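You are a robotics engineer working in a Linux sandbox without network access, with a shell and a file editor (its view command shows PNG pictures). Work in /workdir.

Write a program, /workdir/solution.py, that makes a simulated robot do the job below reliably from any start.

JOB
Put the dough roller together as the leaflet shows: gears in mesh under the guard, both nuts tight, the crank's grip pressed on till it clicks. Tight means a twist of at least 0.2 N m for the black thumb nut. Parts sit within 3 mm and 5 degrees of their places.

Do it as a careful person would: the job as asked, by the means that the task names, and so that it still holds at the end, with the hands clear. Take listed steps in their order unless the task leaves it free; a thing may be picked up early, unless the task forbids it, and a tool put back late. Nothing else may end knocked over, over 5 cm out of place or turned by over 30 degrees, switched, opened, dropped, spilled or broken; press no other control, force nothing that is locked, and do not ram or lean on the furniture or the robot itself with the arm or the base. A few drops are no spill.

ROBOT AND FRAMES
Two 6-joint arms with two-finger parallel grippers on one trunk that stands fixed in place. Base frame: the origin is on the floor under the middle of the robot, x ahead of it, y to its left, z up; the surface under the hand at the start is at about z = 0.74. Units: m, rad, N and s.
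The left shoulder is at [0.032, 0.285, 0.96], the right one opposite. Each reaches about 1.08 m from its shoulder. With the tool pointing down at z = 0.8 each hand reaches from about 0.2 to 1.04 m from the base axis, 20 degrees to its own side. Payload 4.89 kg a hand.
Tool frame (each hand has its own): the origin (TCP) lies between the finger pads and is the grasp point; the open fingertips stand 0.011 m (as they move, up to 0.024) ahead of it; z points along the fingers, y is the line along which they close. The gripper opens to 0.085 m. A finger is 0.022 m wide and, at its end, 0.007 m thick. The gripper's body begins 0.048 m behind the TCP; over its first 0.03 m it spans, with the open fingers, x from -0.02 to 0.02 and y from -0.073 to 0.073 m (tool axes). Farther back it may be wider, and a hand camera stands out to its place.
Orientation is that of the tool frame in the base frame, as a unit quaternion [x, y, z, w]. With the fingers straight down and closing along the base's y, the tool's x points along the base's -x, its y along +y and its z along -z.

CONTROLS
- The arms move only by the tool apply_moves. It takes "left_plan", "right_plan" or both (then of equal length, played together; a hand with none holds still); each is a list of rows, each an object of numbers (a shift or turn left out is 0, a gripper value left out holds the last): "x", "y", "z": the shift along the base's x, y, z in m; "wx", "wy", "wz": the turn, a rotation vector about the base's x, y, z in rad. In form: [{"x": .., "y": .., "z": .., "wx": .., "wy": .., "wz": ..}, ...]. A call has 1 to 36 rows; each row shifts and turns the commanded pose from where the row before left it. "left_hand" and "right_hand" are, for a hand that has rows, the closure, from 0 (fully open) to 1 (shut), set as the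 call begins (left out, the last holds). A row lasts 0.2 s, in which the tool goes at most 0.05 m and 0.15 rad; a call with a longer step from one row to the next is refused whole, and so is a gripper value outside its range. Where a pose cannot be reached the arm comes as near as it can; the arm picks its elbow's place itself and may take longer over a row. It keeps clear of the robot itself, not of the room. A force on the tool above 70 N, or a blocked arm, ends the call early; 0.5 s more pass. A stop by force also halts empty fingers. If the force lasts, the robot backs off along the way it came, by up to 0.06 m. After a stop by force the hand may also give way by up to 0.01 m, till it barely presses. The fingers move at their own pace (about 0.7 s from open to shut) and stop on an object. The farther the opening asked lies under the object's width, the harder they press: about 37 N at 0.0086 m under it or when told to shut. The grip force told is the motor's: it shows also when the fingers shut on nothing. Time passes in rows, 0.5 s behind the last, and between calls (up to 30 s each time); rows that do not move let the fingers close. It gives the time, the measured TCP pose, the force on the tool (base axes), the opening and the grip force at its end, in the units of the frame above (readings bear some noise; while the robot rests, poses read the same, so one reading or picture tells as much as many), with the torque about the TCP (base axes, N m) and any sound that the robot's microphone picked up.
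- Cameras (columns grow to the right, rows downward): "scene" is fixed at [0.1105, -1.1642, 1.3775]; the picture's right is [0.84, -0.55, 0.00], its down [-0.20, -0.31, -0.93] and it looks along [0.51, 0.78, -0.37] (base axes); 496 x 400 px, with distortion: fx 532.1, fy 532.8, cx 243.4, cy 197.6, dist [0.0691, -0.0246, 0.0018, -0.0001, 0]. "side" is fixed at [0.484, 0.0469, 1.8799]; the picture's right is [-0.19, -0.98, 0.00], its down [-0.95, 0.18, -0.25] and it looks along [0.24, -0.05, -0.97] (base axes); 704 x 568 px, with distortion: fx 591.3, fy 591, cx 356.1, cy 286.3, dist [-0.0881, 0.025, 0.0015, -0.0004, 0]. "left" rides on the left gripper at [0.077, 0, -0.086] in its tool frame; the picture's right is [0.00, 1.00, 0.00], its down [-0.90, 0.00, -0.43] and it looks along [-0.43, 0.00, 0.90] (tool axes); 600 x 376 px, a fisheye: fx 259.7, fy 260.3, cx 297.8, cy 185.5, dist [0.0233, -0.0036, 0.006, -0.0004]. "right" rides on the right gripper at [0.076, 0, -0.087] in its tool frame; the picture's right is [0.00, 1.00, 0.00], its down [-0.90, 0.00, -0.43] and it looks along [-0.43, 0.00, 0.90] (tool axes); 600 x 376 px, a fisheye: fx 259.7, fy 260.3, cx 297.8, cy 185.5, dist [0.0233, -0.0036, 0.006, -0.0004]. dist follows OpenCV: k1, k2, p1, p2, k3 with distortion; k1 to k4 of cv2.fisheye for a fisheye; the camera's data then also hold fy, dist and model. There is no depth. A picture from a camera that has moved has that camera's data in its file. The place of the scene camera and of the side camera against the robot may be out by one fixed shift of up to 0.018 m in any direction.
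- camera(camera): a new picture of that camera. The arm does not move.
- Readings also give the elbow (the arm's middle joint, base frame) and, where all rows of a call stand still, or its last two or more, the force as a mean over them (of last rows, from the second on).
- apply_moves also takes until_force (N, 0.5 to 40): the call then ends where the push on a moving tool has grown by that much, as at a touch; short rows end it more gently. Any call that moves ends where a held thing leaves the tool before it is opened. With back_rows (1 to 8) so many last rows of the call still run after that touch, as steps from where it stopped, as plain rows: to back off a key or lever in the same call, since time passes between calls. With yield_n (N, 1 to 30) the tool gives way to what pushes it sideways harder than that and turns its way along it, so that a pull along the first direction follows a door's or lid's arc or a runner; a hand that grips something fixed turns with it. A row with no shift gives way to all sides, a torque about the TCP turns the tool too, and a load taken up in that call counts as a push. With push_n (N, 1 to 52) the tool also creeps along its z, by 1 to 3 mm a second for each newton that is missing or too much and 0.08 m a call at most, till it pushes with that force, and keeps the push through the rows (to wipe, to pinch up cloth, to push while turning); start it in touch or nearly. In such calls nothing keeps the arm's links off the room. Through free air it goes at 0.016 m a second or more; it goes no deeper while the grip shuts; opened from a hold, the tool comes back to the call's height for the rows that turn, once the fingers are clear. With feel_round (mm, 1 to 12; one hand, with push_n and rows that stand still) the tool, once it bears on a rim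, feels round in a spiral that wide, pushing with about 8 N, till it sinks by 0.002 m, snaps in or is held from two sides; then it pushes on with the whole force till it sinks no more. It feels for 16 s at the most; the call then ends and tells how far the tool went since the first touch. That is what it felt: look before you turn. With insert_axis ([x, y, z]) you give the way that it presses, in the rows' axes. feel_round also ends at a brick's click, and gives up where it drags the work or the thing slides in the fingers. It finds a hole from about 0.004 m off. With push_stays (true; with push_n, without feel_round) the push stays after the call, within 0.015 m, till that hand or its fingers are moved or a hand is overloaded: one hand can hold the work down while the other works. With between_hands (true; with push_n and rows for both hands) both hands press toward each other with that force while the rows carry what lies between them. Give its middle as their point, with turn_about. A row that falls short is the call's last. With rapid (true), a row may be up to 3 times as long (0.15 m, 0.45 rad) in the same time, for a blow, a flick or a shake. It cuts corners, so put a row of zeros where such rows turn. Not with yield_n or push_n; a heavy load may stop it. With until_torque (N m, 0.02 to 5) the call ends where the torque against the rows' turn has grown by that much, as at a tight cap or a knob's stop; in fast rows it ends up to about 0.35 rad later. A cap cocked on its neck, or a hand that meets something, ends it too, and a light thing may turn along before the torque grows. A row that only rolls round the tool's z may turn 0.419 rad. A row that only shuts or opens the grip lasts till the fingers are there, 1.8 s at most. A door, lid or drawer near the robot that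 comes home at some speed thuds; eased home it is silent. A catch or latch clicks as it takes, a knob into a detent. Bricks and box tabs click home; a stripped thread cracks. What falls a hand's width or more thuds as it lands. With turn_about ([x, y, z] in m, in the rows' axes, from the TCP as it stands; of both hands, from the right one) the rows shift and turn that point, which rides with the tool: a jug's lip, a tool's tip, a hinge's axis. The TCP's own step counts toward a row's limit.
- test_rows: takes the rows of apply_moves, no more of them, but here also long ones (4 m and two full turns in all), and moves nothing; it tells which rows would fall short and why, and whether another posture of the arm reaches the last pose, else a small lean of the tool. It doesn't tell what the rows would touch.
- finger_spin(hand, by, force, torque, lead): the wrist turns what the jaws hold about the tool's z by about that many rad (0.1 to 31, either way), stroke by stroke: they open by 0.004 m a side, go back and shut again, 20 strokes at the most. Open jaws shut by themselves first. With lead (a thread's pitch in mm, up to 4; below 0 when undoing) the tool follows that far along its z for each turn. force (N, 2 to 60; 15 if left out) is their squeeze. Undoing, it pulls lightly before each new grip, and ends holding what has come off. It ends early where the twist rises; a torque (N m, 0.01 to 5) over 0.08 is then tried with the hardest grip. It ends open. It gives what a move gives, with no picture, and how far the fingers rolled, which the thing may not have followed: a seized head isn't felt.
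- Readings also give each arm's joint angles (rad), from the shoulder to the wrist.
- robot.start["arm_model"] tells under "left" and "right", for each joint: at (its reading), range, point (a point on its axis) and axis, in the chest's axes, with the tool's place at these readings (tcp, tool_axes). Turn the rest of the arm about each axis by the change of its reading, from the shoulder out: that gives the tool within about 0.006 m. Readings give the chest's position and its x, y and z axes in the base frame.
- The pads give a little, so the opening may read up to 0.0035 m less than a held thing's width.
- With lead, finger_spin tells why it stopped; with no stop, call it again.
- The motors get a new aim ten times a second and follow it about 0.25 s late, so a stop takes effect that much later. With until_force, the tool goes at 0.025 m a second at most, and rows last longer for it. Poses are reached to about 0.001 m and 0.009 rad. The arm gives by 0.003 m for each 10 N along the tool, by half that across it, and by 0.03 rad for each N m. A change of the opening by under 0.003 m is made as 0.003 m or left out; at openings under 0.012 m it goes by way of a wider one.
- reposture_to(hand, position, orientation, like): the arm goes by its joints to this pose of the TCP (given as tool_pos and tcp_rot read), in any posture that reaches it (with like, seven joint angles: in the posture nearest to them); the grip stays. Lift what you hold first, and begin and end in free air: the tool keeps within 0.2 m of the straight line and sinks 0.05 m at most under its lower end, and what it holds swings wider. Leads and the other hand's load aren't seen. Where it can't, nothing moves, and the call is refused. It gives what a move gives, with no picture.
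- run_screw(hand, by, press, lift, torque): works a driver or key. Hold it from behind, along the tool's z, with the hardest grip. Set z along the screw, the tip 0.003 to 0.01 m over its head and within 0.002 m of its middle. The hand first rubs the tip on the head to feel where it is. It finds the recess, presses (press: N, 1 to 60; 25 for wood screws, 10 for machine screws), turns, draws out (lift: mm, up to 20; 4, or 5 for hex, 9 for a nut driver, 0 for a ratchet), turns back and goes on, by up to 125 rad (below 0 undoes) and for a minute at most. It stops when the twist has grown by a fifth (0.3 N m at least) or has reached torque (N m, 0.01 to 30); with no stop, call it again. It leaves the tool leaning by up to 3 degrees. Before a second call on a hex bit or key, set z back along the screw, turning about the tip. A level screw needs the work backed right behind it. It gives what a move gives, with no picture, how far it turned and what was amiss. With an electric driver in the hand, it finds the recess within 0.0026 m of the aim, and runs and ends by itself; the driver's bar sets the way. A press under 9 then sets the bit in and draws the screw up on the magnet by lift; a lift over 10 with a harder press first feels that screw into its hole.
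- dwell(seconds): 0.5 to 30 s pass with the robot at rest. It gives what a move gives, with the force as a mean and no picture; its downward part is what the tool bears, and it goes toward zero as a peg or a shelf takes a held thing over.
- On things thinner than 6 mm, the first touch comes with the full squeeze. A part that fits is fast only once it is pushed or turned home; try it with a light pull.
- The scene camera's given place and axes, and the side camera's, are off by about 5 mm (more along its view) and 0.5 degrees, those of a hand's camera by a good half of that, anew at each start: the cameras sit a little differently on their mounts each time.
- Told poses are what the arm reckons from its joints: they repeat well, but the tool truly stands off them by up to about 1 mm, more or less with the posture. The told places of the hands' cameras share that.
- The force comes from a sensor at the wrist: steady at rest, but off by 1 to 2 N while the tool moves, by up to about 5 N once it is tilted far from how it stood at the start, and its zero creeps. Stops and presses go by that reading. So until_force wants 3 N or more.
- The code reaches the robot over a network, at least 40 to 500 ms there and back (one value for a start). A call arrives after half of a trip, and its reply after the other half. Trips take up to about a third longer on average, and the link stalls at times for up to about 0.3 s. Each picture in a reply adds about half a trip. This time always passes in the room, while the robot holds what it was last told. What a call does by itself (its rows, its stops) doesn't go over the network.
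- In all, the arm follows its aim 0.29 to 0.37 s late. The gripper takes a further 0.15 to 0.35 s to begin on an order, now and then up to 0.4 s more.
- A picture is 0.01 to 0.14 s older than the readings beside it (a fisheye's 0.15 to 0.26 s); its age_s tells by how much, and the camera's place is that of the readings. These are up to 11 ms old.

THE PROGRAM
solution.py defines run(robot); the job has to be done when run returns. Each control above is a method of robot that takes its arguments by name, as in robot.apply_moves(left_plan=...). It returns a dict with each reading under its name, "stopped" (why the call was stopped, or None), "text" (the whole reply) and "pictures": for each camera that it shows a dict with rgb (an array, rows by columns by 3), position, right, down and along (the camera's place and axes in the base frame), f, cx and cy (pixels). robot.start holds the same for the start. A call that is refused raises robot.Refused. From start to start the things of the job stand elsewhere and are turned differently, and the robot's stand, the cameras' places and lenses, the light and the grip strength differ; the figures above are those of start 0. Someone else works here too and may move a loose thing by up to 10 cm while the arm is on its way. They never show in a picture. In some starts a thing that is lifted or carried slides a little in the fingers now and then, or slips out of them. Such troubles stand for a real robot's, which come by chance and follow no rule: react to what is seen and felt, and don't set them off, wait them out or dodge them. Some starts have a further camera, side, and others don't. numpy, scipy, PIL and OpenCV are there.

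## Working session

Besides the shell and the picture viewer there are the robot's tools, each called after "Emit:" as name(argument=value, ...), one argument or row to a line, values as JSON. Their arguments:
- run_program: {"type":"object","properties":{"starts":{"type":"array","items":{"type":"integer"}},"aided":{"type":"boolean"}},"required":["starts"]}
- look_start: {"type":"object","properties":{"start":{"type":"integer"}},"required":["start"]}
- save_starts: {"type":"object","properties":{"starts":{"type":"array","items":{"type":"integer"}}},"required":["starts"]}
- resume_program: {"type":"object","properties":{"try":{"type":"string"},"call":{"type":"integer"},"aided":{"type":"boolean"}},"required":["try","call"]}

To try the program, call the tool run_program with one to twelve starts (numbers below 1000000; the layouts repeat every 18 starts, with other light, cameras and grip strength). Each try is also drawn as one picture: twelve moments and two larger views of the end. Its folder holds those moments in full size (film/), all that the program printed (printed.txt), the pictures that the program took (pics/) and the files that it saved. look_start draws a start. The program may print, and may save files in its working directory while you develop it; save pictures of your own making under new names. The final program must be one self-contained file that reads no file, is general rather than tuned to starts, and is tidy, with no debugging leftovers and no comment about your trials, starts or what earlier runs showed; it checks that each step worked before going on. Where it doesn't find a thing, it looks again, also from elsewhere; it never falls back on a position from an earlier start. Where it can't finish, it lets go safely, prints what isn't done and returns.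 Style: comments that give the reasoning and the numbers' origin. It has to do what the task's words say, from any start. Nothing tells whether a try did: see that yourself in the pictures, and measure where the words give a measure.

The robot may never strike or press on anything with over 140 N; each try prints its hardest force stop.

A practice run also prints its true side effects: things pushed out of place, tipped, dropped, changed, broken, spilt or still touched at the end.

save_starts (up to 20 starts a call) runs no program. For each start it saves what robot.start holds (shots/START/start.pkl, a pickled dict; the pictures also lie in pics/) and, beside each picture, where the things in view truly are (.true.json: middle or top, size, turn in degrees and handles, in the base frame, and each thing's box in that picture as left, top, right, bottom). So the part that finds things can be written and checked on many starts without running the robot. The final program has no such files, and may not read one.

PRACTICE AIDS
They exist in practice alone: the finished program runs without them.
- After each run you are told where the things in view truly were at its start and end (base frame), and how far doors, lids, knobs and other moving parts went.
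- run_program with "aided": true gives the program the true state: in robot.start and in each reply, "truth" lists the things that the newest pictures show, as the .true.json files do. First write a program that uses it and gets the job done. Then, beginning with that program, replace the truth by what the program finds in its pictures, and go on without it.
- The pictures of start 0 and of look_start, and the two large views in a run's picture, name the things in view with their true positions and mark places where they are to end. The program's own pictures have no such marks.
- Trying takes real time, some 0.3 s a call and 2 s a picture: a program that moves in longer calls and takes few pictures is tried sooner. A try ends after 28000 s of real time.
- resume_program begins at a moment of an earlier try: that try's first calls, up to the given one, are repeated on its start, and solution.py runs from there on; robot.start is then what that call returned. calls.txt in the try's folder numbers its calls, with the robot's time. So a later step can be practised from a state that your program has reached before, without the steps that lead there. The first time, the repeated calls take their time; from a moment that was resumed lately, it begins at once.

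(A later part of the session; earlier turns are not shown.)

```bash
cd /workdir && wc -l src/* && cat dev/build.sh && cat dev/x1.py && cat dev/stop.py
```

```text
   122 src/a_base.py
   157 src/b_shape.py
    32 src/c_grip.py
   207 src/d_view.py
   133 src/e_parts.py
   155 src/f_kinds.py
   172 src/g_kin.py
    94 src/h_arms.py
   240 src/i_find.py
   131 src/j_world.py
   249 src/k_mover.py
   175 src/l_plan.py
   308 src/m_eyes.py
   225 src/n_hands.py
   116 src/o_places.py
   190 src/p_site.py
   371 src/q_job.py
  3077 total
#!/bin/sh
# build.sh            final program;  build.sh -d [state.pkl] [more files]   with the harness
cd /workdir
if [ "$1" = "-d" ]; then shift; cat src/*.py dev/debug.py > solution.py
  case "$1" in *.pkl) echo "RESUME = '$(realpath $1)'" >> solution.py; shift;; esac
  for f in "$@"; do cat $f >> solution.py; done
else cat src/*.py "$@" | grep -v "#DBG" > solution.py; fi
python3 -m py_compile solution.py && rm -rf __pycache__
STOP_AT = 2
Kind.pinch_askew = lambda s: None
class _Enough(Exception): pass
STOP_AT = None
Missing.weight = 100
@_wrap(Job, 'do')
def _(f, s, place):
    if STOP_AT is not None and s.places.index(place) >= STOP_AT: raise Setback('enough')
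    return f(s, place)
@_wrap(Job, 'persist')
def _(f, s, step, *a):
    if STOP_AT is not None and a and s.places.index(a[0]) >= STOP_AT: raise Setback('enough')
    return f(s, step, *a)
```

```bash
cd /workdir && cat src/n_hands.py
```

```text
# ---------------------------------------------------------------------------------------------
# Taking parts and setting them down
# ---------------------------------------------------------------------------------------------

class Handler:
    """Takes parts, sets them down on free spots, and turns them over there where that is needed."""

    # The lightest touch that the wrist's sensor tells from its own error in motion.
    TOUCH = 5.0

    def __init__(self, arms, world, mover, eyes):
        self.arms, self.world, self.mover, self.eyes = arms, world, mover, eyes
        # For each hand, the number of the grasp that it last took.
        self.grasps = {}
        # For each hand, a list of the stop at which it last took something; empty if that had fallen there.
        self.origins = {}

    def guarded(self, hand, goal, step=0.005, force=TOUCH + 2):
        """A straight move that expects to meet nothing."""
        stopped = self.arms.slide(hand, goal, step, until_force=force)
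        if stopped:
            raise Setback(stopped)

    def free_stops(self, thing, keep_out=()):
        """Stops for a thing on the few best free spots of the table, lying and turned every way."""
        world, kind, rests = self.world, thing.kind, thing.kind.rests
        items = world.items(thing)
        x, y = np.meshgrid(*(np.arange(low, high, 0.02) for low, high in zip(*world.AREA)))
        spots = np.c_[x.ravel(), y.ravel(), np.full(x.size, FLOOR)]
        spots = spots[world.inland(spots) > 0.6 * kind.shape.radius]
        room = np.min([shape.distance(apply(inverse(T), spots + height * EZ))
                       for shape, T in [*items, *keep_out] for height in (0.004, 0.025)], 0)
        room -= np.linalg.norm(np.ptp(apply(rests[0], kind.shape.corners), axis=0)[:2]) / 2
        # Good spots leave room for a leaning hand, and lie where both arms reach with ease.
        tools = moved(np.tile(DOWN, (len(spots), 1, 1)), spots + 0.05 * EZ)
        reach = sum(np.minimum(strain(joints_for(hand, tools)), 1.5) for hand in HANDS)
        costs = np.where(room > 0.012, reach - 40 * np.minimum(room, 0.09)
                         + 3 * np.linalg.norm(spots[:, :2] - (0.55, 0), axis=1), np.inf)
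        stops = []
        for _ in range(4):
            spot = spots[costs.argmin()]
            if np.isfinite(costs.min()):
                for rest in rests:
                    poses = []
                    for T in (shift(*spot) @ S @ rest for S in spun(EZ, 12)):
                        poses += [] if any(kind.alike(T, other) for other in poses) else [T]
                    stops += [Stop(kind, T, items).shun(self.mover.wariness) for T in poses]
            costs[np.linalg.norm(spots - spot, axis=1) < 0.12] = np.inf
        return stops

    def plan(self, thing, start, goal):
        """The first carry of the best chain from start to the goal, or None."""
        _, chain = best_chain(start.shun(self.mover.wariness), goal.shun(self.mover.wariness),
                              lambda _: self.free_stops(thing))
        return chain[0] if chain else None

    def grab(self, hand, thing, j, play, alone=True):
        """Closes the hand on a thing with its grasp j, after a last look at it from just before."""
        arms, back = self.arms, shift(z=-Stop.RUN_IN)
        grasp, width = thing.kind.grasps[j], thing.kind.widths[j]
        if alone:
            self.mover.park(OTHER[hand])
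        arms.open_to(hand, min(width + 2 * play, FULL_OPENING))
        self.mover.go(hand, thing.pose @ grasp @ back, alone)
        view, planned = self.mover.look(hand), thing.pose
        if thing is self.world.frame or thing.seat is not None:
            self.eyes.locate_frame(view)
        elif not self.eyes.measure(thing, [view], 3) or gap_between(thing.pose, planned)[1] > 25:
            self.mover.troubles.append(planned @ grasp)
            raise Setback(f"the {thing.kind.name} is not where it was")
        tool = thing.pose @ grasp
        try:
            self.guarded(hand, tool @ back)
            self.guarded(hand, tool)
            arms.open_to(hand, 0)
            if not self._spans(hand, thing.kind.spans[j]) or arms.opening(hand) > width + 2 * MM:
                raise Setback(f"the hand has not got the {thing.kind.name}")
        except Setback:
            self.mover.troubles.append(tool)
            self.withdraw(hand, width + 2 * play)
            raise

    def withdraw(self, hand, opening):
        """Opens the hand and draws it back along its fingers."""
        self.mover.loads[hand] = None
        self.arms.open_to(hand, min(opening, FULL_OPENING))
        self.arms.slide(hand, self.arms.aim[hand] @ shift(z=-Stop.RUN_IN), 0.012)

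    def take(self, thing, start, h, j):
        hand, kind = HANDS[h], thing.kind
        thing.pose, play = start.choice(h, j)
        self.grab(hand, thing, j, play)
        # The fingers centre and square the part; along their pads it stays as far off as the arm was.
        x, _, z = (inverse(thing.pose @ kind.grasps[j]) @ self.arms.tool(hand))[:3, 3]
        self.mover.loads[hand] = thing, shift(-x, 0, -z) @ inverse(kind.grasps[j])
        self.grasps[hand], self.origins[hand] = j, [] if thing.fallen else [start]
        thing.fallen, tool = False, self.arms.aim[hand]
        try:
            for by in start.way[::-1]:
                # The heaviest part weighs 5 N, and that counts as a push.
                self.guarded(hand, moved(tool, by), force=20)
        except Setback:
            if self.keeps(hand):
                # It has caught or turned in the fingers: it goes back, to be taken in another way.
                self.mover.troubles.append(tool)
                self.arms.slide(hand, tool, 0.005, until_force=self.TOUCH + 2)
                self.release(hand, play)
            raise

    def release(self, hand, play):
        thing, in_hand = self.mover.loads[hand]
        thing.pose = self.arms.tool(hand) @ in_hand
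        self.withdraw(hand, thing.kind.widths[self.grasps[hand]] + 2 * play)

    def set_down(self, hand, stop):
        thing, in_hand = self.mover.loads[hand]
        T, play = stop.choice(HANDS.index(hand), self.grasps[hand])
        self.mover.go(hand, moved(T, stop.way[0]) @ inverse(in_hand))
        with contextlib.suppress(Setback):
            self.eyes.locate_held(hand, self.mover.look(hand))
        tool = T @ inverse(self.mover.loads[hand][1])
        for by in stop.way:
            self.guarded(hand, moved(tool, by))
        self.arms.slide(hand, moved(tool, -0.004 * EZ), 0.0025, until_force=self.TOUCH)
        thing.fallen = not self.holds(hand)
        if not self.keeps(hand):
            raise Setback(f"the {thing.kind.name} has slipped")
        self.release(hand, play)
        thing.pose = T

    def set_aside(self, thing, keep_out):
        """Puts a part that is in the way on a free spot; tells whether there was one that it could be taken to."""
        self.eyes.inspect(thing)
        start = taking_stop(thing, self.world.items(thing)).shun(self.mover.wariness)
        _, chain = plan_carries(start, self.free_stops(thing, keep_out) or [start])
        if not chain or chain[0][1] is start:
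            return False
        _, stop, h, j = chain[0]
        self.take(thing, start, h, j)
        self.set_down(HANDS[h], stop)
        self.eyes.inspect(thing)
        return True

    def _nudges(self, thing):
        """The ways to push a part that the hand has room for: cost, hand, the tool's start and its shift."""
        world, kind, items = self.world, thing.kind, self.world.items(thing)
        points, obstacles = apply(thing.pose, kind.shape.corners), Obstacles(items)
        tips = Touch(list(nudging_tips(np.ptp(points[:, 2]) / MM)))
        for side in sideways(thing, items):
            ahead, way = unit(side), side + Touch.SHORT * MM * unit(side)
            behind = thing.middle + ((points - thing.middle) @ ahead).min() * ahead
            first = pose(axes_from(EZ, np.cross(EZ, ahead)), (*behind[:2], points[:, 2].min()))
            cost, chain = plan_carries(Stop(tips, first, world.items(), ()).shun(self.mover.wariness),
                                       [Stop(tips, moved(first, way), items, [-way])])
            if chain and world.inland(thing.middle + side) > min(0.03, world.inland(thing.middle)):
                # It should end where it can be taken, or at least with more room over it.
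                cost += min(Stop(kind, moved(thing.pose, side), items).cheapest()[0], 12)
                cost -= 100 * obstacles.clearance(np.r_[thing.middle + side + 0.09 * EZ, 0.05])
                yield cost, HANDS[chain[0][2]], first @ tips.grasps[chain[0][3]], way

    def nudge(self, thing):
        """Pushes a part that the fingers cannot get round to a more open spot, with the shut fingertips."""
        _, hand, tool, way = min(self._nudges(thing), key=lambda nudge: nudge[0], default=(None,) * 4)
        if hand is None:
            raise Setback(f"no hand can get at the {thing.kind.name}")
        self.mover.park(OTHER[hand])
        self.arms.open_to(hand, 0)
        self.mover.go(hand, tool @ shift(z=-Stop.RUN_IN))
        self.mover.troubles.append(tool)
        try:
            self.guarded(hand, tool)
            self.arms.slide(hand, moved(tool, way), 0.004, until_force=self.TOUCH + 3)
            thing.pose, thing.fallen = moved(thing.pose, (self.arms.tool(hand) - tool)[:3, 3]), True
            self.arms.slide(hand, tool, 0.008)
        finally:
            self.withdraw(hand, 0)

    def _spans(self, hand, width):
        """Whether the fingers are on something that wide. The pads give by up to 3.5 mm."""
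        return self.arms.opening(hand) > max(width - 4.5 * MM, width / 2)

    def holds(self, hand):
        """Whether the hand has a load, and still has it as it took it."""
        load = self.mover.loads[hand]
        slipped = "left the tool" in str(self.arms.reading["stopped"])
        return bool(load) and not slipped and self._spans(hand, load[0].kind.spans[self.grasps[hand]])

    def keeps(self, hand):
        """Whether the hand has a load in any way: one that has slid may be caught again by a narrower part."""
        if self.mover.loads[hand] and not self.holds(hand):
            # The fingers may still be closing.
            self.arms.follow({hand: [self.arms.aim[hand]]}, rest=5)
        return bool(self.mover.loads[hand]) and self.arms.opening(hand) > 2 * MM

    def _resting_stops(self, hand):
        """The stops at which the held part can be let go: where it was taken, then the best free ones."""
        thing, h, j = self.mover.loads[hand][0], HANDS.index(hand), self.grasps[hand]
        for stop in self.origins[hand] * self.holds(hand) + sorted(self.free_stops(thing), key=lambda s: s.best[h, j]):
            while np.isfinite(stop.best[h, j]) and not stop.settled(h, j):
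                pass
            if np.isfinite(stop.best[h, j]):
                yield stop

    def empty_hands(self):
        """After a setback: sets down what is still held, and notes what has fallen."""
        for hand in HANDS:
            for stop in itertools.islice(self._resting_stops(hand), 4) if self.keeps(hand) else ():
                with contextlib.suppress(Setback):
                    self.set_down(hand, stop)
                if not self.keeps(hand):
                    break
            if self.keeps(hand):
                raise Setback(f"the {self.mover.loads[hand][0].kind.name} cannot be set down")
            if self.mover.loads[hand]:
                thing, in_hand = self.mover.loads[hand]
                thing.pose, thing.fallen, self.mover.loads[hand] = self.arms.tool(hand) @ in_hand, True, None
                thing.pose = self.world.dropped(thing)

    def let_go(self, hand):
        """The last resort: lowers the held part right where it is until something bears it."""
        height = self.arms.aim[hand][2, 3] - FLOOR
        self.arms.slide(hand, moved(self.arms.aim[hand], -height * EZ), 0.004, until_force=self.TOUCH)
        self.release(hand, Stop.PLAYS[0])
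```

```bash
cd /workdir && cat src/m_eyes.py src/j_world.py
```

```text
# ---------------------------------------------------------------------------------------------
# Looking
# ---------------------------------------------------------------------------------------------

class Eyes:
    """Finds the things, and measures them from close by."""

    # Each hand's looks over its own half of the table: x, |y|, and the tool's lean and roll.
    SURVEY = ((0.42, 0.42, 0, 0), (0.62, 0.46, 0, -70), (0.78, 0.38, 15, -130),
              (0.78, 0.1, 15, 140), (0.62, 0.12, 0, 60), (0.42, 0.1, 0, 0))
    # At this height the fingers pass well over the leaflet.
    SURVEY_HEIGHT = 1.12
    # Shares of a kind's clarity: above SURE it is the real thing, below DOUBTFUL it is not,
    # and from close by LIKELY is enough.
    SURE, LIKELY, DOUBTFUL = 0.75, 0.6, 0.4

    def __init__(self, arms, world, mover):
        self.arms, self.world, self.mover, self.kinds = arms, world, mover, world.kinds

    def _survey(self, attempt):
        views = []
        for hand, (x, y, lean, roll) in itertools.product(HANDS, self.SURVEY):
            tool = shift(x, -y, self.SURVEY_HEIGHT) @ turn(EY, -lean) @ turn(EZ, -roll - 70 * attempt) @ DOWN
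            with contextlib.suppress(Setback):
                self.mover.go(hand, MIRROR[hand] @ tool @ MIRROR[hand])
                views.append(self.mover.look(hand))
        return views

    def _beside_frame(self, attempt):
        """Steep views of the table on both sides of the frame, each time from somewhat elsewhere."""
        views = []
        for side, (x, y) in itertools.product((1, -1), ((-0.12, 0.18), (-0.1, 0.42), (0.14, 0.42), (0.14, 0.18))):
            target = self.world.frame.pose[:3, 3] + (x, side * (y + 0.08 * (attempt % 2)), 0)
            with contextlib.suppress(Setback):
                views.append(self.mover.look_at(target, 0.38, (70 - 10 * attempt, 85), unlike=views[-1:],
                                                through=self.world.things))
        return views

    def views_of(self, thing, count, distance, elevations, hands=HANDS, unlike=()):
        """Views of a thing by one hand, each from another side."""
        views = []
        through = [thing] + self.world.fitted * (thing is self.world.frame)
        for _ in range(count):
            views.append(self.mover.look_at(thing.middle, distance, elevations, hands, [*unlike, *views], through))
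            hands = (views[0].name,)
        return views

    def get_bearings(self):
        """Finds frame and leaflet, and calibrates the cameras on the frame. Returns the views."""
        world, unseen = self.world, self.world.unseen
        for attempt in range(3):
            world.things, world.unseen = [], unseen
            self.arms.mounts.update({hand: np.eye(4) for hand in HANDS})
            views = self._survey(attempt)
            for kind in (self.kinds.frame, self.kinds.leaflet):
                found = world.search(kind, Overhead(views, FLOOR, *world.AREA), [kind.first_rest], 4)
                world.things += [thing for thing in found[:1] if thing.quality > self.DOUBTFUL * kind.clarity]
            # A leaflet that three surveys do not show is not in the arms' way.
            if world.all(self.kinds.frame) and (world.all(self.kinds.leaflet) or attempt == 2):
                frame, world.unseen = world.frame, []
                close = [view for hand in HANDS[::-1] for view in self.views_of(frame, 6, 0.33, (40, 60, 80), (hand,))]
                frame.pose = calibrate(frame.kind.shape, frame.pose, close, world.items(frame), self.arms.mounts)
                qualities = [judge(frame.kind, frame.pose, [view], world.items(frame))[0] for view in close]
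                if np.percentile(qualities, 20) > self.LIKELY * frame.kind.clarity:
                    return views + close
        raise Setback("the frame is nowhere to be seen")

    def take_stock(self, views):
        """Finds all loose parts, and the boards that some of them lie on."""
        world, kinds = self.world, self.kinds
        for attempt in range(4):
            views = views[-24:] + (self._survey(attempt) if attempt == 2 else []) + self._beside_frame(attempt)
            overhead = Overhead(views, FLOOR, *world.AREA)
            for kind, count in kinds.stock:
                # Only the tall guard topples by itself; for the others that is a late resort.
                rests = [kind.first_rest] + (kind.rests if kind is kinds.guard or attempt > 1 else [])
                for thing in world.search(kind, overhead, rests, count + 3) if len(world.all(kind)) < count else ():
                    if len(world.all(kind)) < count and thing.quality > self.DOUBTFUL * kind.clarity:
                        world.things.append(thing)
                        if thing.quality < self.SURE * kind.clarity and not self._confirm(thing, rests):
                            world.things.remove(thing)
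            missing = [kind.name for kind, count in kinds.stock if len(world.all(kind)) < count]
            if not missing:
                self._tell_rollers(views)
                self._find_boards(overhead)
                world.mark_bounds()
                return
        raise Setback("not found: " + ", ".join(missing))

    def _tell_rollers(self, views):
        """The drive roller is the one that shows more of a hexagon beyond its shaft."""
        def lead(thing):
            others = self.world.items(thing)
            best = best_views(thing.kind, thing.pose, views, others, 8)
            return np.subtract(*(judge(kind, thing.pose, best, others)[1] for kind in (self.kinds.drive, self.kinds.top)))
        max(self.world.all(self.kinds.top), key=lead).kind = self.kinds.drive

    def _find_boards(self, overhead):
        """The boards are mostly hidden, so the parts on them hint at where they are."""
        world, kinds = self.world, self.kinds
        drive, top, plate = (grounded(world.all(kind)[0].pose) for kind in (kinds.drive, kinds.top, kinds.plate))
        hints = {kinds.rack: [T @ shift(y=y) for T in (drive, top) for y in (-0.036, 0.036)],
                 kinds.board: [plate @ S @ shift(0.045) for S in kinds.plate.turns]}
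        for kind, poses in hints.items():
            world.things += world.search(kind, overhead, [kind.first_rest], 2, hints=map(grounded, poses))[:1]

    def _close_views(self, thing):
        return self.views_of(thing, 2, 0.25 + 0.6 * thing.kind.shape.radius, (50, 70))

    def _confirm(self, thing, rests):
        try:
            return self.measure(thing, self._close_views(thing), 8, rests)
        except Setback:
            return False

    def measure(self, thing, views, off, rests=None):
        """Fits a thing that lies on the table, within off (mm); tells whether the views bear it out."""
        kind, T, rests = thing.kind, thing.pose, rests or [thing.kind.first_rest, *thing.kind.rests]
        if thing is self.world.frame:
            T, rests = grounded(T), ()
        # Earlier views count for no more than one good new one, in case they were misread.
        T, quality, lead = refine(kind, T, views, self.world.items(thing), off, rests,
                                  4 if thing.fallen else 0.15, min(thing.lead, 30))
        if quality > self.LIKELY * kind.clarity:
            self.world.move(thing, T)
            thing.lead = lead
        return quality > self.LIKELY * kind.clarity

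    def _gone(self, thing, views):
        """Whether a thing is missing from its place, as far as the views show that place well."""
        kind, others = thing.kind, self.world.items(thing)
        points = apply(thing.pose, some(kind.patches[0][1], 20))
        views = [view for view in views if view.worth > 0.7 and view.pixels_per_metre(thing.middle) > 600
                 and view.free(points, others).mean() > 0.7]
        return bool(views) and refine(kind, thing.pose, views, others, 3)[1] < self.DOUBTFUL * kind.clarity

    def inspect(self, thing):
        """Measures a thing from close by, and finds whatever has been moved in its neighbourhood."""
        views = [] if thing.fallen else self._close_views(thing)
        if thing.fallen or not self.measure(thing, views, 8):
            views = self.find_again(thing)
        if thing.kind in (self.kinds.drive, self.kinds.top):
            rolls = np.arange(0, 360 / len(thing.kind.turns), 7.5)
            thing.pose = fit_roll(thing.kind, thing.pose, views, self.world.items(thing), rolls)
        for other in [self.world.frame, *self.world.loose]:
            if other is not thing and self._gone(other, views):
                with contextlib.suppress(Setback):
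                    self.find_again(other)

    def find_again(self, thing):
        """Looks for a thing round its last place, then everywhere. Returns close views of it."""
        world, kind, last = self.world, thing.kind, thing.pose
        without, views, thing.lead = [thing] + world.fitted * (thing is world.frame), [], 0

        def search(views, reach):
            area = (thing.middle[:2] - reach, thing.middle[:2] + reach) if reach else world.AREA
            found = world.search(kind, Overhead(views, FLOOR, *area), [kind.first_rest, *kind.rests], 8, without,
                                 [thing.pose], thing.fallen)
            return [other.pose for other in found if other.quality > self.DOUBTFUL * kind.clarity]

        for attempt in range(4):
            if attempt < 2:
                with contextlib.suppress(Setback):
                    views += self.views_of(thing, 3, 0.36, (60, 75, 88), unlike=views)
            else:
                views = self._survey(attempt) + self._beside_frame(attempt - 2)
            # If the first search was in vain, the part may have been knocked askew.
            thing.fallen |= attempt > 0 and thing is not world.frame
            for T in search(views, 0.3 * (attempt < 2))[:3]:
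                world.move(thing, T)
                with contextlib.suppress(Setback):
                    close = self._close_views(thing)
                    if thing.fallen:
                        # Only from close by does it show which of its sides a small part has come to lie on.
                        thing.pose = (search(close + views, kind.shape.radius + 0.05) + [T])[0]
                    if self.measure(thing, close, 8):
                        return close
                world.move(thing, last)
        raise Missing(f"the {kind.name} is nowhere to be seen")

    def hexagon_roll(self):
        """How far (degrees) the drive roller is turned from having a flat of its hexagon on top."""
        world, shape, views = self.world, Shape(hexagon(), step=1), []
        drive, rolls, supports = world.all(self.kinds.drive)[0], np.arange(-30, 30, 1.5), 0
        for distance in (0.19, 0.21, 0.23):
            target = apply(world.frame.pose @ DRIVE_SEAT, shape.middle + (-0.008, 0, 0))
            views.append(self.mover.look_at(target, distance, (30, 45, 60), unlike=views, through=[drive]))
            # Each view has its own small error of place, so only the turns are pooled.
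            self.locate_frame(views[-1])
            others, seat = world.items(drive), world.frame.pose @ DRIVE_SEAT
            poses = [fit(shape, seat @ turn(EX, roll), views[-1:], others, (1.5, 1, 1, 0.01, 0.3, 0.3),
                         (2, 1.5, 1, 0.7), seat[:3, :3]) for roll in rolls]
            supports += np.array([edge_support(shape, T, views[-1], others)[0].sum() for T in poses])
        return rolls[ndimage.gaussian_filter1d(supports, 2, mode="wrap").argmax()]

    def locate_frame(self, view):
        """Corrects the frame's pose to what this camera sees from this posture."""
        frame = self.world.frame
        others = self.world.items(frame)
        samples = len(view.visible_edges(frame.kind.shape, frame.pose, others)[0])
        # Its height and level give by as much as the arm's told pose may be off.
        T = fit(frame.kind.shape, grounded(frame.pose), [view], others, (1.5, 1.5, 0.7, 0.07, 0.07, 0.3), (3, 2, 1, 0.7))
        matches = judge(frame.kind, T, [view], others)[0] > self.DOUBTFUL * frame.kind.clarity
        # Of some 1000 edge samples, a few do for a correction; it takes more to show that it has gone.
        if samples > 200 and not matches:
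            raise Setback("the frame is not where it was")
        if samples > 60 and matches:
            self.world.move(frame, T)

    def _fit_held(self, hand, views):
        """The held part's quality and pose in the views, and whether it may have slid in the fingers."""
        (thing, in_hand), tool = self.mover.loads[hand], views[0].tool
        kind, others = thing.kind, self.world.items(thing) + [self.mover.gripper(hand)]
        pads = shift(z=finger_lead(views[0].opening) - 0.01)

        def fitted(start, give, reaches):
            T = fit(kind.shape, tool @ start, views, others, give, reaches, tool[:3, :3], (inverse(in_hand) @ pads)[:3, 3])
            score = sum(credit(kind, T, view, others) for view in views)
            return score, judge(kind, T, views, others)[0] / kind.clarity, T

        # Between the pads it can shift and swing, but hardly go across them. Only two views fix all of that.
        give = (2, 0.5, 0.7, 1, 2, 1) if len(views) == 1 else (3, 1, 3, 1.5, 5, 1.5)
        score, quality, T = fitted(in_hand, give, (3, 2, 1, 0.7))
        slides = [pads @ at(x, 0, z) @ turn(EY, swing) @ inverse(pads)
                  for x, z, swing in itertools.product((-6, 0, 6), (0, 5, 10), (-10, 0, 10))]
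        rivals = [fitted(slide @ in_hand, (3, 0.5, 3, 1, 6, 1), (4, 3, 2, 1, 0.7)) for slide in slides]
        _b = max(rivals, key=lambda rival: rival[0])  #DBG
        # With more freedom a fit is always a little better; a slide has to be clearly so by both measures.
        better = [rival for rival in rivals if rival[1] > quality + 0.08]
        plain = [rival for rival in better if rival[0] > score + 10 + 0.05 * abs(score)]
        _b = max(plain or better or [_b], key=lambda rival: rival[0]); L('  HELD', len(views), round(score), round(_b[0]), 'SLID' * bool(plain) or 'doubt' * bool(better), np.r_[1e3, 1e3, 1e3, 57.3, 57.3, 57.3] * (twist_between(T @ shift(*kind.shape.middle), _b[2] @ shift(*kind.shape.middle)) @ np.kron(np.eye(2), tool[:3, :3])), round(quality, 2), round(_b[1], 2))  #DBG
        _, quality, T = max(plain, key=lambda rival: rival[0], default=(score, quality, T))
        return quality, T, bool(better)

    def _side_view(self, hand, view, bound_for):
        """The other hand's picture of what this one holds. Its camera is aligned on the frame as the
        first view shows that, so that the errors of both arms drop out."""
        frame, thing = self.world.frame, self.mover.loads[hand][0]
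        points, postures = apply(thing.pose, thing.kind.spheres[:, :3]), joints_for(hand, np.array([view.tool, bound_for]))
        side = self.mover.look_at(points, 0.2, (20, 35, 50), (OTHER[hand],), [view] * 3, [thing], postures)
        if unit(side.camera[:3, 3] - thing.middle) @ unit(view.camera[:3, 3] - thing.middle) > 0.85:
            raise Setback("the side view is too like the first")
        others = self.world.items(frame) + [self.mover.gripper(hand)]
        T = fit(frame.kind.shape, frame.pose, [side], others, (2, 2, 2, 0.15, 0.15, 0.3), (4, 3, 2, 1, 0.7))
        if judge(frame.kind, T, [side], others)[0] < self.DOUBTFUL * frame.kind.clarity:
            raise Setback("the side view does not show the frame")
        L('  side', side.n, (side.camera[:3, 3] - thing.middle) @ frame.pose[:3, :3] * 1e3, np.r_[1e3, 1e3, 1e3, 57.3, 57.3, 57.3] * twist_between(frame.pose, T))  #DBG
        side.slack = inverse(side.camera) @ frame.pose @ inverse(T) @ side.camera
        return side

    def locate_held(self, hand, view, bound_for=None, twice=False):
        """Corrects the pose of the held part in the hand: it may have slid or swung between the pads.

        The hand's own camera cannot tell much about shifts along its line of sight. So if asked, or in
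        doubt, the other hand looks too, clear of the tool's way to the pose that it is bound_for."""
        thing, _ = self.mover.loads[hand]
        quality, T, slid = self._fit_held(hand, [view])
        if bound_for is not None and (twice or slid or quality < self.LIKELY):
            with contextlib.suppress(Setback):
                quality, T, _ = self._fit_held(hand, [view, self._side_view(hand, view, bound_for)])
        if quality < self.DOUBTFUL:
            raise Setback(f"the {thing.kind.name} does not sit in the hand as it should")
        thing.pose = T
        self.mover.loads[hand] = thing, inverse(view.tool) @ T

    def crank_roll(self, crank, view):
        """How far (degrees) the crank, which sits on its hexagon, is turned from hanging straight down."""
        frame, others = self.world.frame.pose, self.world.items(crank)

        def roll_at(T):
            return np.degrees(twist_between(crank_seat(0), inverse(frame) @ T)[3])

        known = roll_at(crank.pose)
        rivals = [fit(crank.kind.shape, frame @ crank_seat(known + by), [view], others,
                      (0.5, 0.3, 0.3, 4, 0.2, 0.2), (3, 2, 1, 0.7), frame[:3, :3], (0, 0, 0)) for by in range(-9, 10, 3)]
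        rolls = np.array([roll_at(T) for T in rivals])
        qualities, weights = np.array([judge(crank.kind, T, [view], others) for T in rivals]).T
        L('  crank', round(known, 1), rolls, weights, qualities.max() / crank.kind.clarity)  #DBG
        # A view that hardly shows the crank's arm changes nothing.
        best = (weights - 0.5 * np.abs(rolls - known)).argmax()
        return rolls[best] if qualities[best] > self.LIKELY * crank.kind.clarity and weights[best] > 10 else known

    def refutes(self, view, thing):
        """Whether many edges that the view ought to show of a thing are missing, even some millimetres off."""
        shape, others = thing.kind.shape, self.world.items(thing)
        T = fit(shape, thing.pose, [view], others, (2, 2, 2, 1, 1, 1), (4, 3, 2, 1))
        return (edge_support(shape, T, view, others)[0] - 0.4).sum() < -30

    def view_of_fitted(self, thing, unlike):
        """A close view of the uppermost piece of a fitted part, from another side than the views in unlike."""
        corners = apply(thing.pose, thing.kind.shape.corners)
        target = np.r_[thing.middle[:2], corners[:, 2].max()]
        # Low views show a part's height best, but the hand cannot come down to those near the table.
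        elevations = (25, 40) if target[2] > FLOOR + 0.1 else (40, 55, 75)
        return self.mover.look_at(target, 0.24, elevations, unlike=unlike, through=[thing])

    def locate_fitted(self, thing, view, seats):
        """Fits a part on the frame, starting from each of the seats; notes the best pose and returns its quality."""
        frame, others = self.world.frame.pose, self.world.items(thing)
        rivals = [fit(thing.kind.shape, frame @ seat, [view], others, (1, 1, 1, 3, 1, 1), (3, 2, 1, 0.7), frame[:3, :3])
                  for seat in seats]
        qualities, weights = np.array([judge(thing.kind, T, [view], others) for T in rivals]).T
        # The first seat is the expected one: another has to be clearly better.
        best = (weights - 3 * (np.arange(len(seats)) > 0)).argmax()
        self.world.move(thing, rivals[best])
        return qualities[best]


# ---------------------------------------------------------------------------------------------
# What is where
# ---------------------------------------------------------------------------------------------

class Thing:
    def __init__(self, kind, T, quality=1.0, lead=0.0):
        """quality and lead are what refine() made of the views that showed it."""
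        self.kind, self.pose, self.quality, self.lead = kind, T, quality, lead
        # Its pose in the frame's axes, once it has been fitted.
        self.seat = None
        # Whether it has fallen, and so may lie askew.
        self.fallen = False

    @property
    def middle(self):
        return apply(self.pose, self.kind.shape.middle)


class World:
    """The things on the table, as last seen."""

    # Where things are looked for, from (x, y) to (x, y): a little more than the arms can reach.
    AREA = (0.15, -0.8), (1.25, 0.85)

    def __init__(self):
        self.kinds, self.things = Kinds(), []
        # Until the leaflet, the tallest thing, is found, it may be anywhere beyond the shoulders.
        self.unseen = [(Shape([box(290, 1300, -1000, 1000, 0, 275)], step=500), shift(z=FLOOR))]
        # The lines (normal and offset) round that part of the table on which things were seen to stand.
        self.bounds = None

    def all(self, kind):
        return [thing for thing in self.things if thing.kind is kind]

    @property
    def frame(self):
        return self.all(self.kinds.frame)[0]

    @property
    def fitted(self):
        return [thing for thing in self.things if thing.seat is not None]

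    @property
    def loose(self):
        return [thing for thing in self.things if thing.seat is None and thing.kind not in self.kinds.fixtures]

    def items(self, *without):
        return [(thing.kind.shape, thing.pose) for thing in self.things if thing not in without]

    def move(self, thing, T):
        """Notes a new pose; the frame takes along what is fitted to it."""
        thing.pose = T
        if thing.kind is self.kinds.frame:
            for part in self.fitted:
                part.pose = T @ part.seat
        elif thing.seat is not None:
            thing.seat = inverse(self.frame.pose) @ T

    def mark_bounds(self):
        corners = np.concatenate([apply(T, shape.corners) for shape, T in self.items()])
        self.bounds = ConvexHull(corners[:, :2]).equations

    def inland(self, points):
        """How far points lie within the bounds."""
        return -(points[..., :2] @ self.bounds[:, :2].T + self.bounds[:, 2]).max(-1)

    def off_frame(self, point):
        """The level distance of a point from the frame's base."""
        middle, half = self.frame.kind.shape.boxes[0]
        return np.linalg.norm(np.maximum(np.abs(apply(inverse(self.frame.pose), point) - middle) - half, 0)[:2])

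    def ground(self, points, without):
        """The height over the table of the frame's base or the board that lies at each point, else 0."""
        heights = np.zeros(len(points))
        for thing in self.things:
            if thing.kind in (self.kinds.frame, self.kinds.rack, self.kinds.board) and thing not in without:
                middle, half = thing.kind.shape.boxes[0]
                heights[(np.abs(apply(inverse(thing.pose), points) - middle) < half)[:, :2].all(1)] = 2 * half[2]
        return heights

    def dropped(self, thing):
        """The pose at which a thing would first meet something if it sank straight down."""
        points, others = apply(thing.pose, thing.kind.spheres[:, :3]), self.items(thing)
        for down in np.arange(2 * MM, 1, 2 * MM):
            # Fits are tight, so a graze does not count.
            if sunk(points - down * EZ, others) > 1.5 * MM:
                break
        return moved(thing.pose, (2 * MM - down) * EZ)

    def search(self, kind, overhead, rests, count, without=(), hints=(), fallen=False):
        """Things of this kind that are not yet known, as the views show them, the best first."""
        others, off = self.items(*without), 12 if kind.shape.radius > 0.2 else 8
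        lifts, tilts = [0], [np.zeros(3)]
        if fallen:
            # What has fallen may lie or lean on the flat things, or have stayed up on the machine.
            lifts += [0.012, 0.024] + [kind.footing(T) - FLOOR - sag for T in hints for sag in (0, 0.02)
                                       if kind.footing(T) > FLOOR + 0.05]
            tilts += [min(0.45, 0.014 / kind.shape.radius) * axis for axis in (EX, -EX, EY, -EY)]

        def supported(points, rest):
            return points + EZ * self.ground(points, without)[:, None] * (kind.footing(rest) < MM)

        def free(points):
            gaps = [shape.distance(apply(inverse(T), points)) for shape, T in others]
            return np.min(gaps + [np.ones(len(points))], 0) > 0.3 * np.ptp(kind.shape.corners, axis=0).min()

        proposals = []
        for lift in lifts:
            found = [(score, pose(T[:3, :3], supported(T[None, :3, 3], rest)[0])) for rest in shift(z=lift) @ rests
                     for score, T in overhead.proposals(kind, rest, count, lambda at: free(supported(at, rest)))]
            proposals += sorted(found, key=lambda proposal: -proposal[0])[:count // 2 if lift else count]
        proposals += [(proposals[0][0] if proposals else 1.0, T) for T in hints]
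        ranked, middle = [], shift(*kind.shape.middle)
        for score, T in proposals:
            views = best_views(kind, T, overhead.views, others, 5)
            for tilt in tilts if views else ():
                start = twisted(T @ middle, np.r_[0, 0, 0, tilt]) @ inverse(middle)
                thing = Thing(kind, *refine(kind, start, views, others, off, rests, 6 if fallen else 0.15))
                # What is nearly hidden would be borne out by any one edge.
                thing.quality *= ramp(max(view.share_shown(kind.shape, thing.pose, others) for view in views), 0.2, 0.4)
                ranked.append((thing.quality * np.sqrt(score), thing))
        # A fit may end on a better find, or on a part of the same look that is known already.
        rollers = self.kinds.drive, self.kinds.top
        things, twins = [], [thing for thing in self.things if thing not in without
                             and thing.kind in (rollers if kind in rollers else (kind,))]
        for _, thing in sorted(ranked, key=lambda pair: -pair[0]):
            if all(np.linalg.norm(thing.middle - other.middle) > 0.02 for other in things + twins):
                things.append(thing)
        return things
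```

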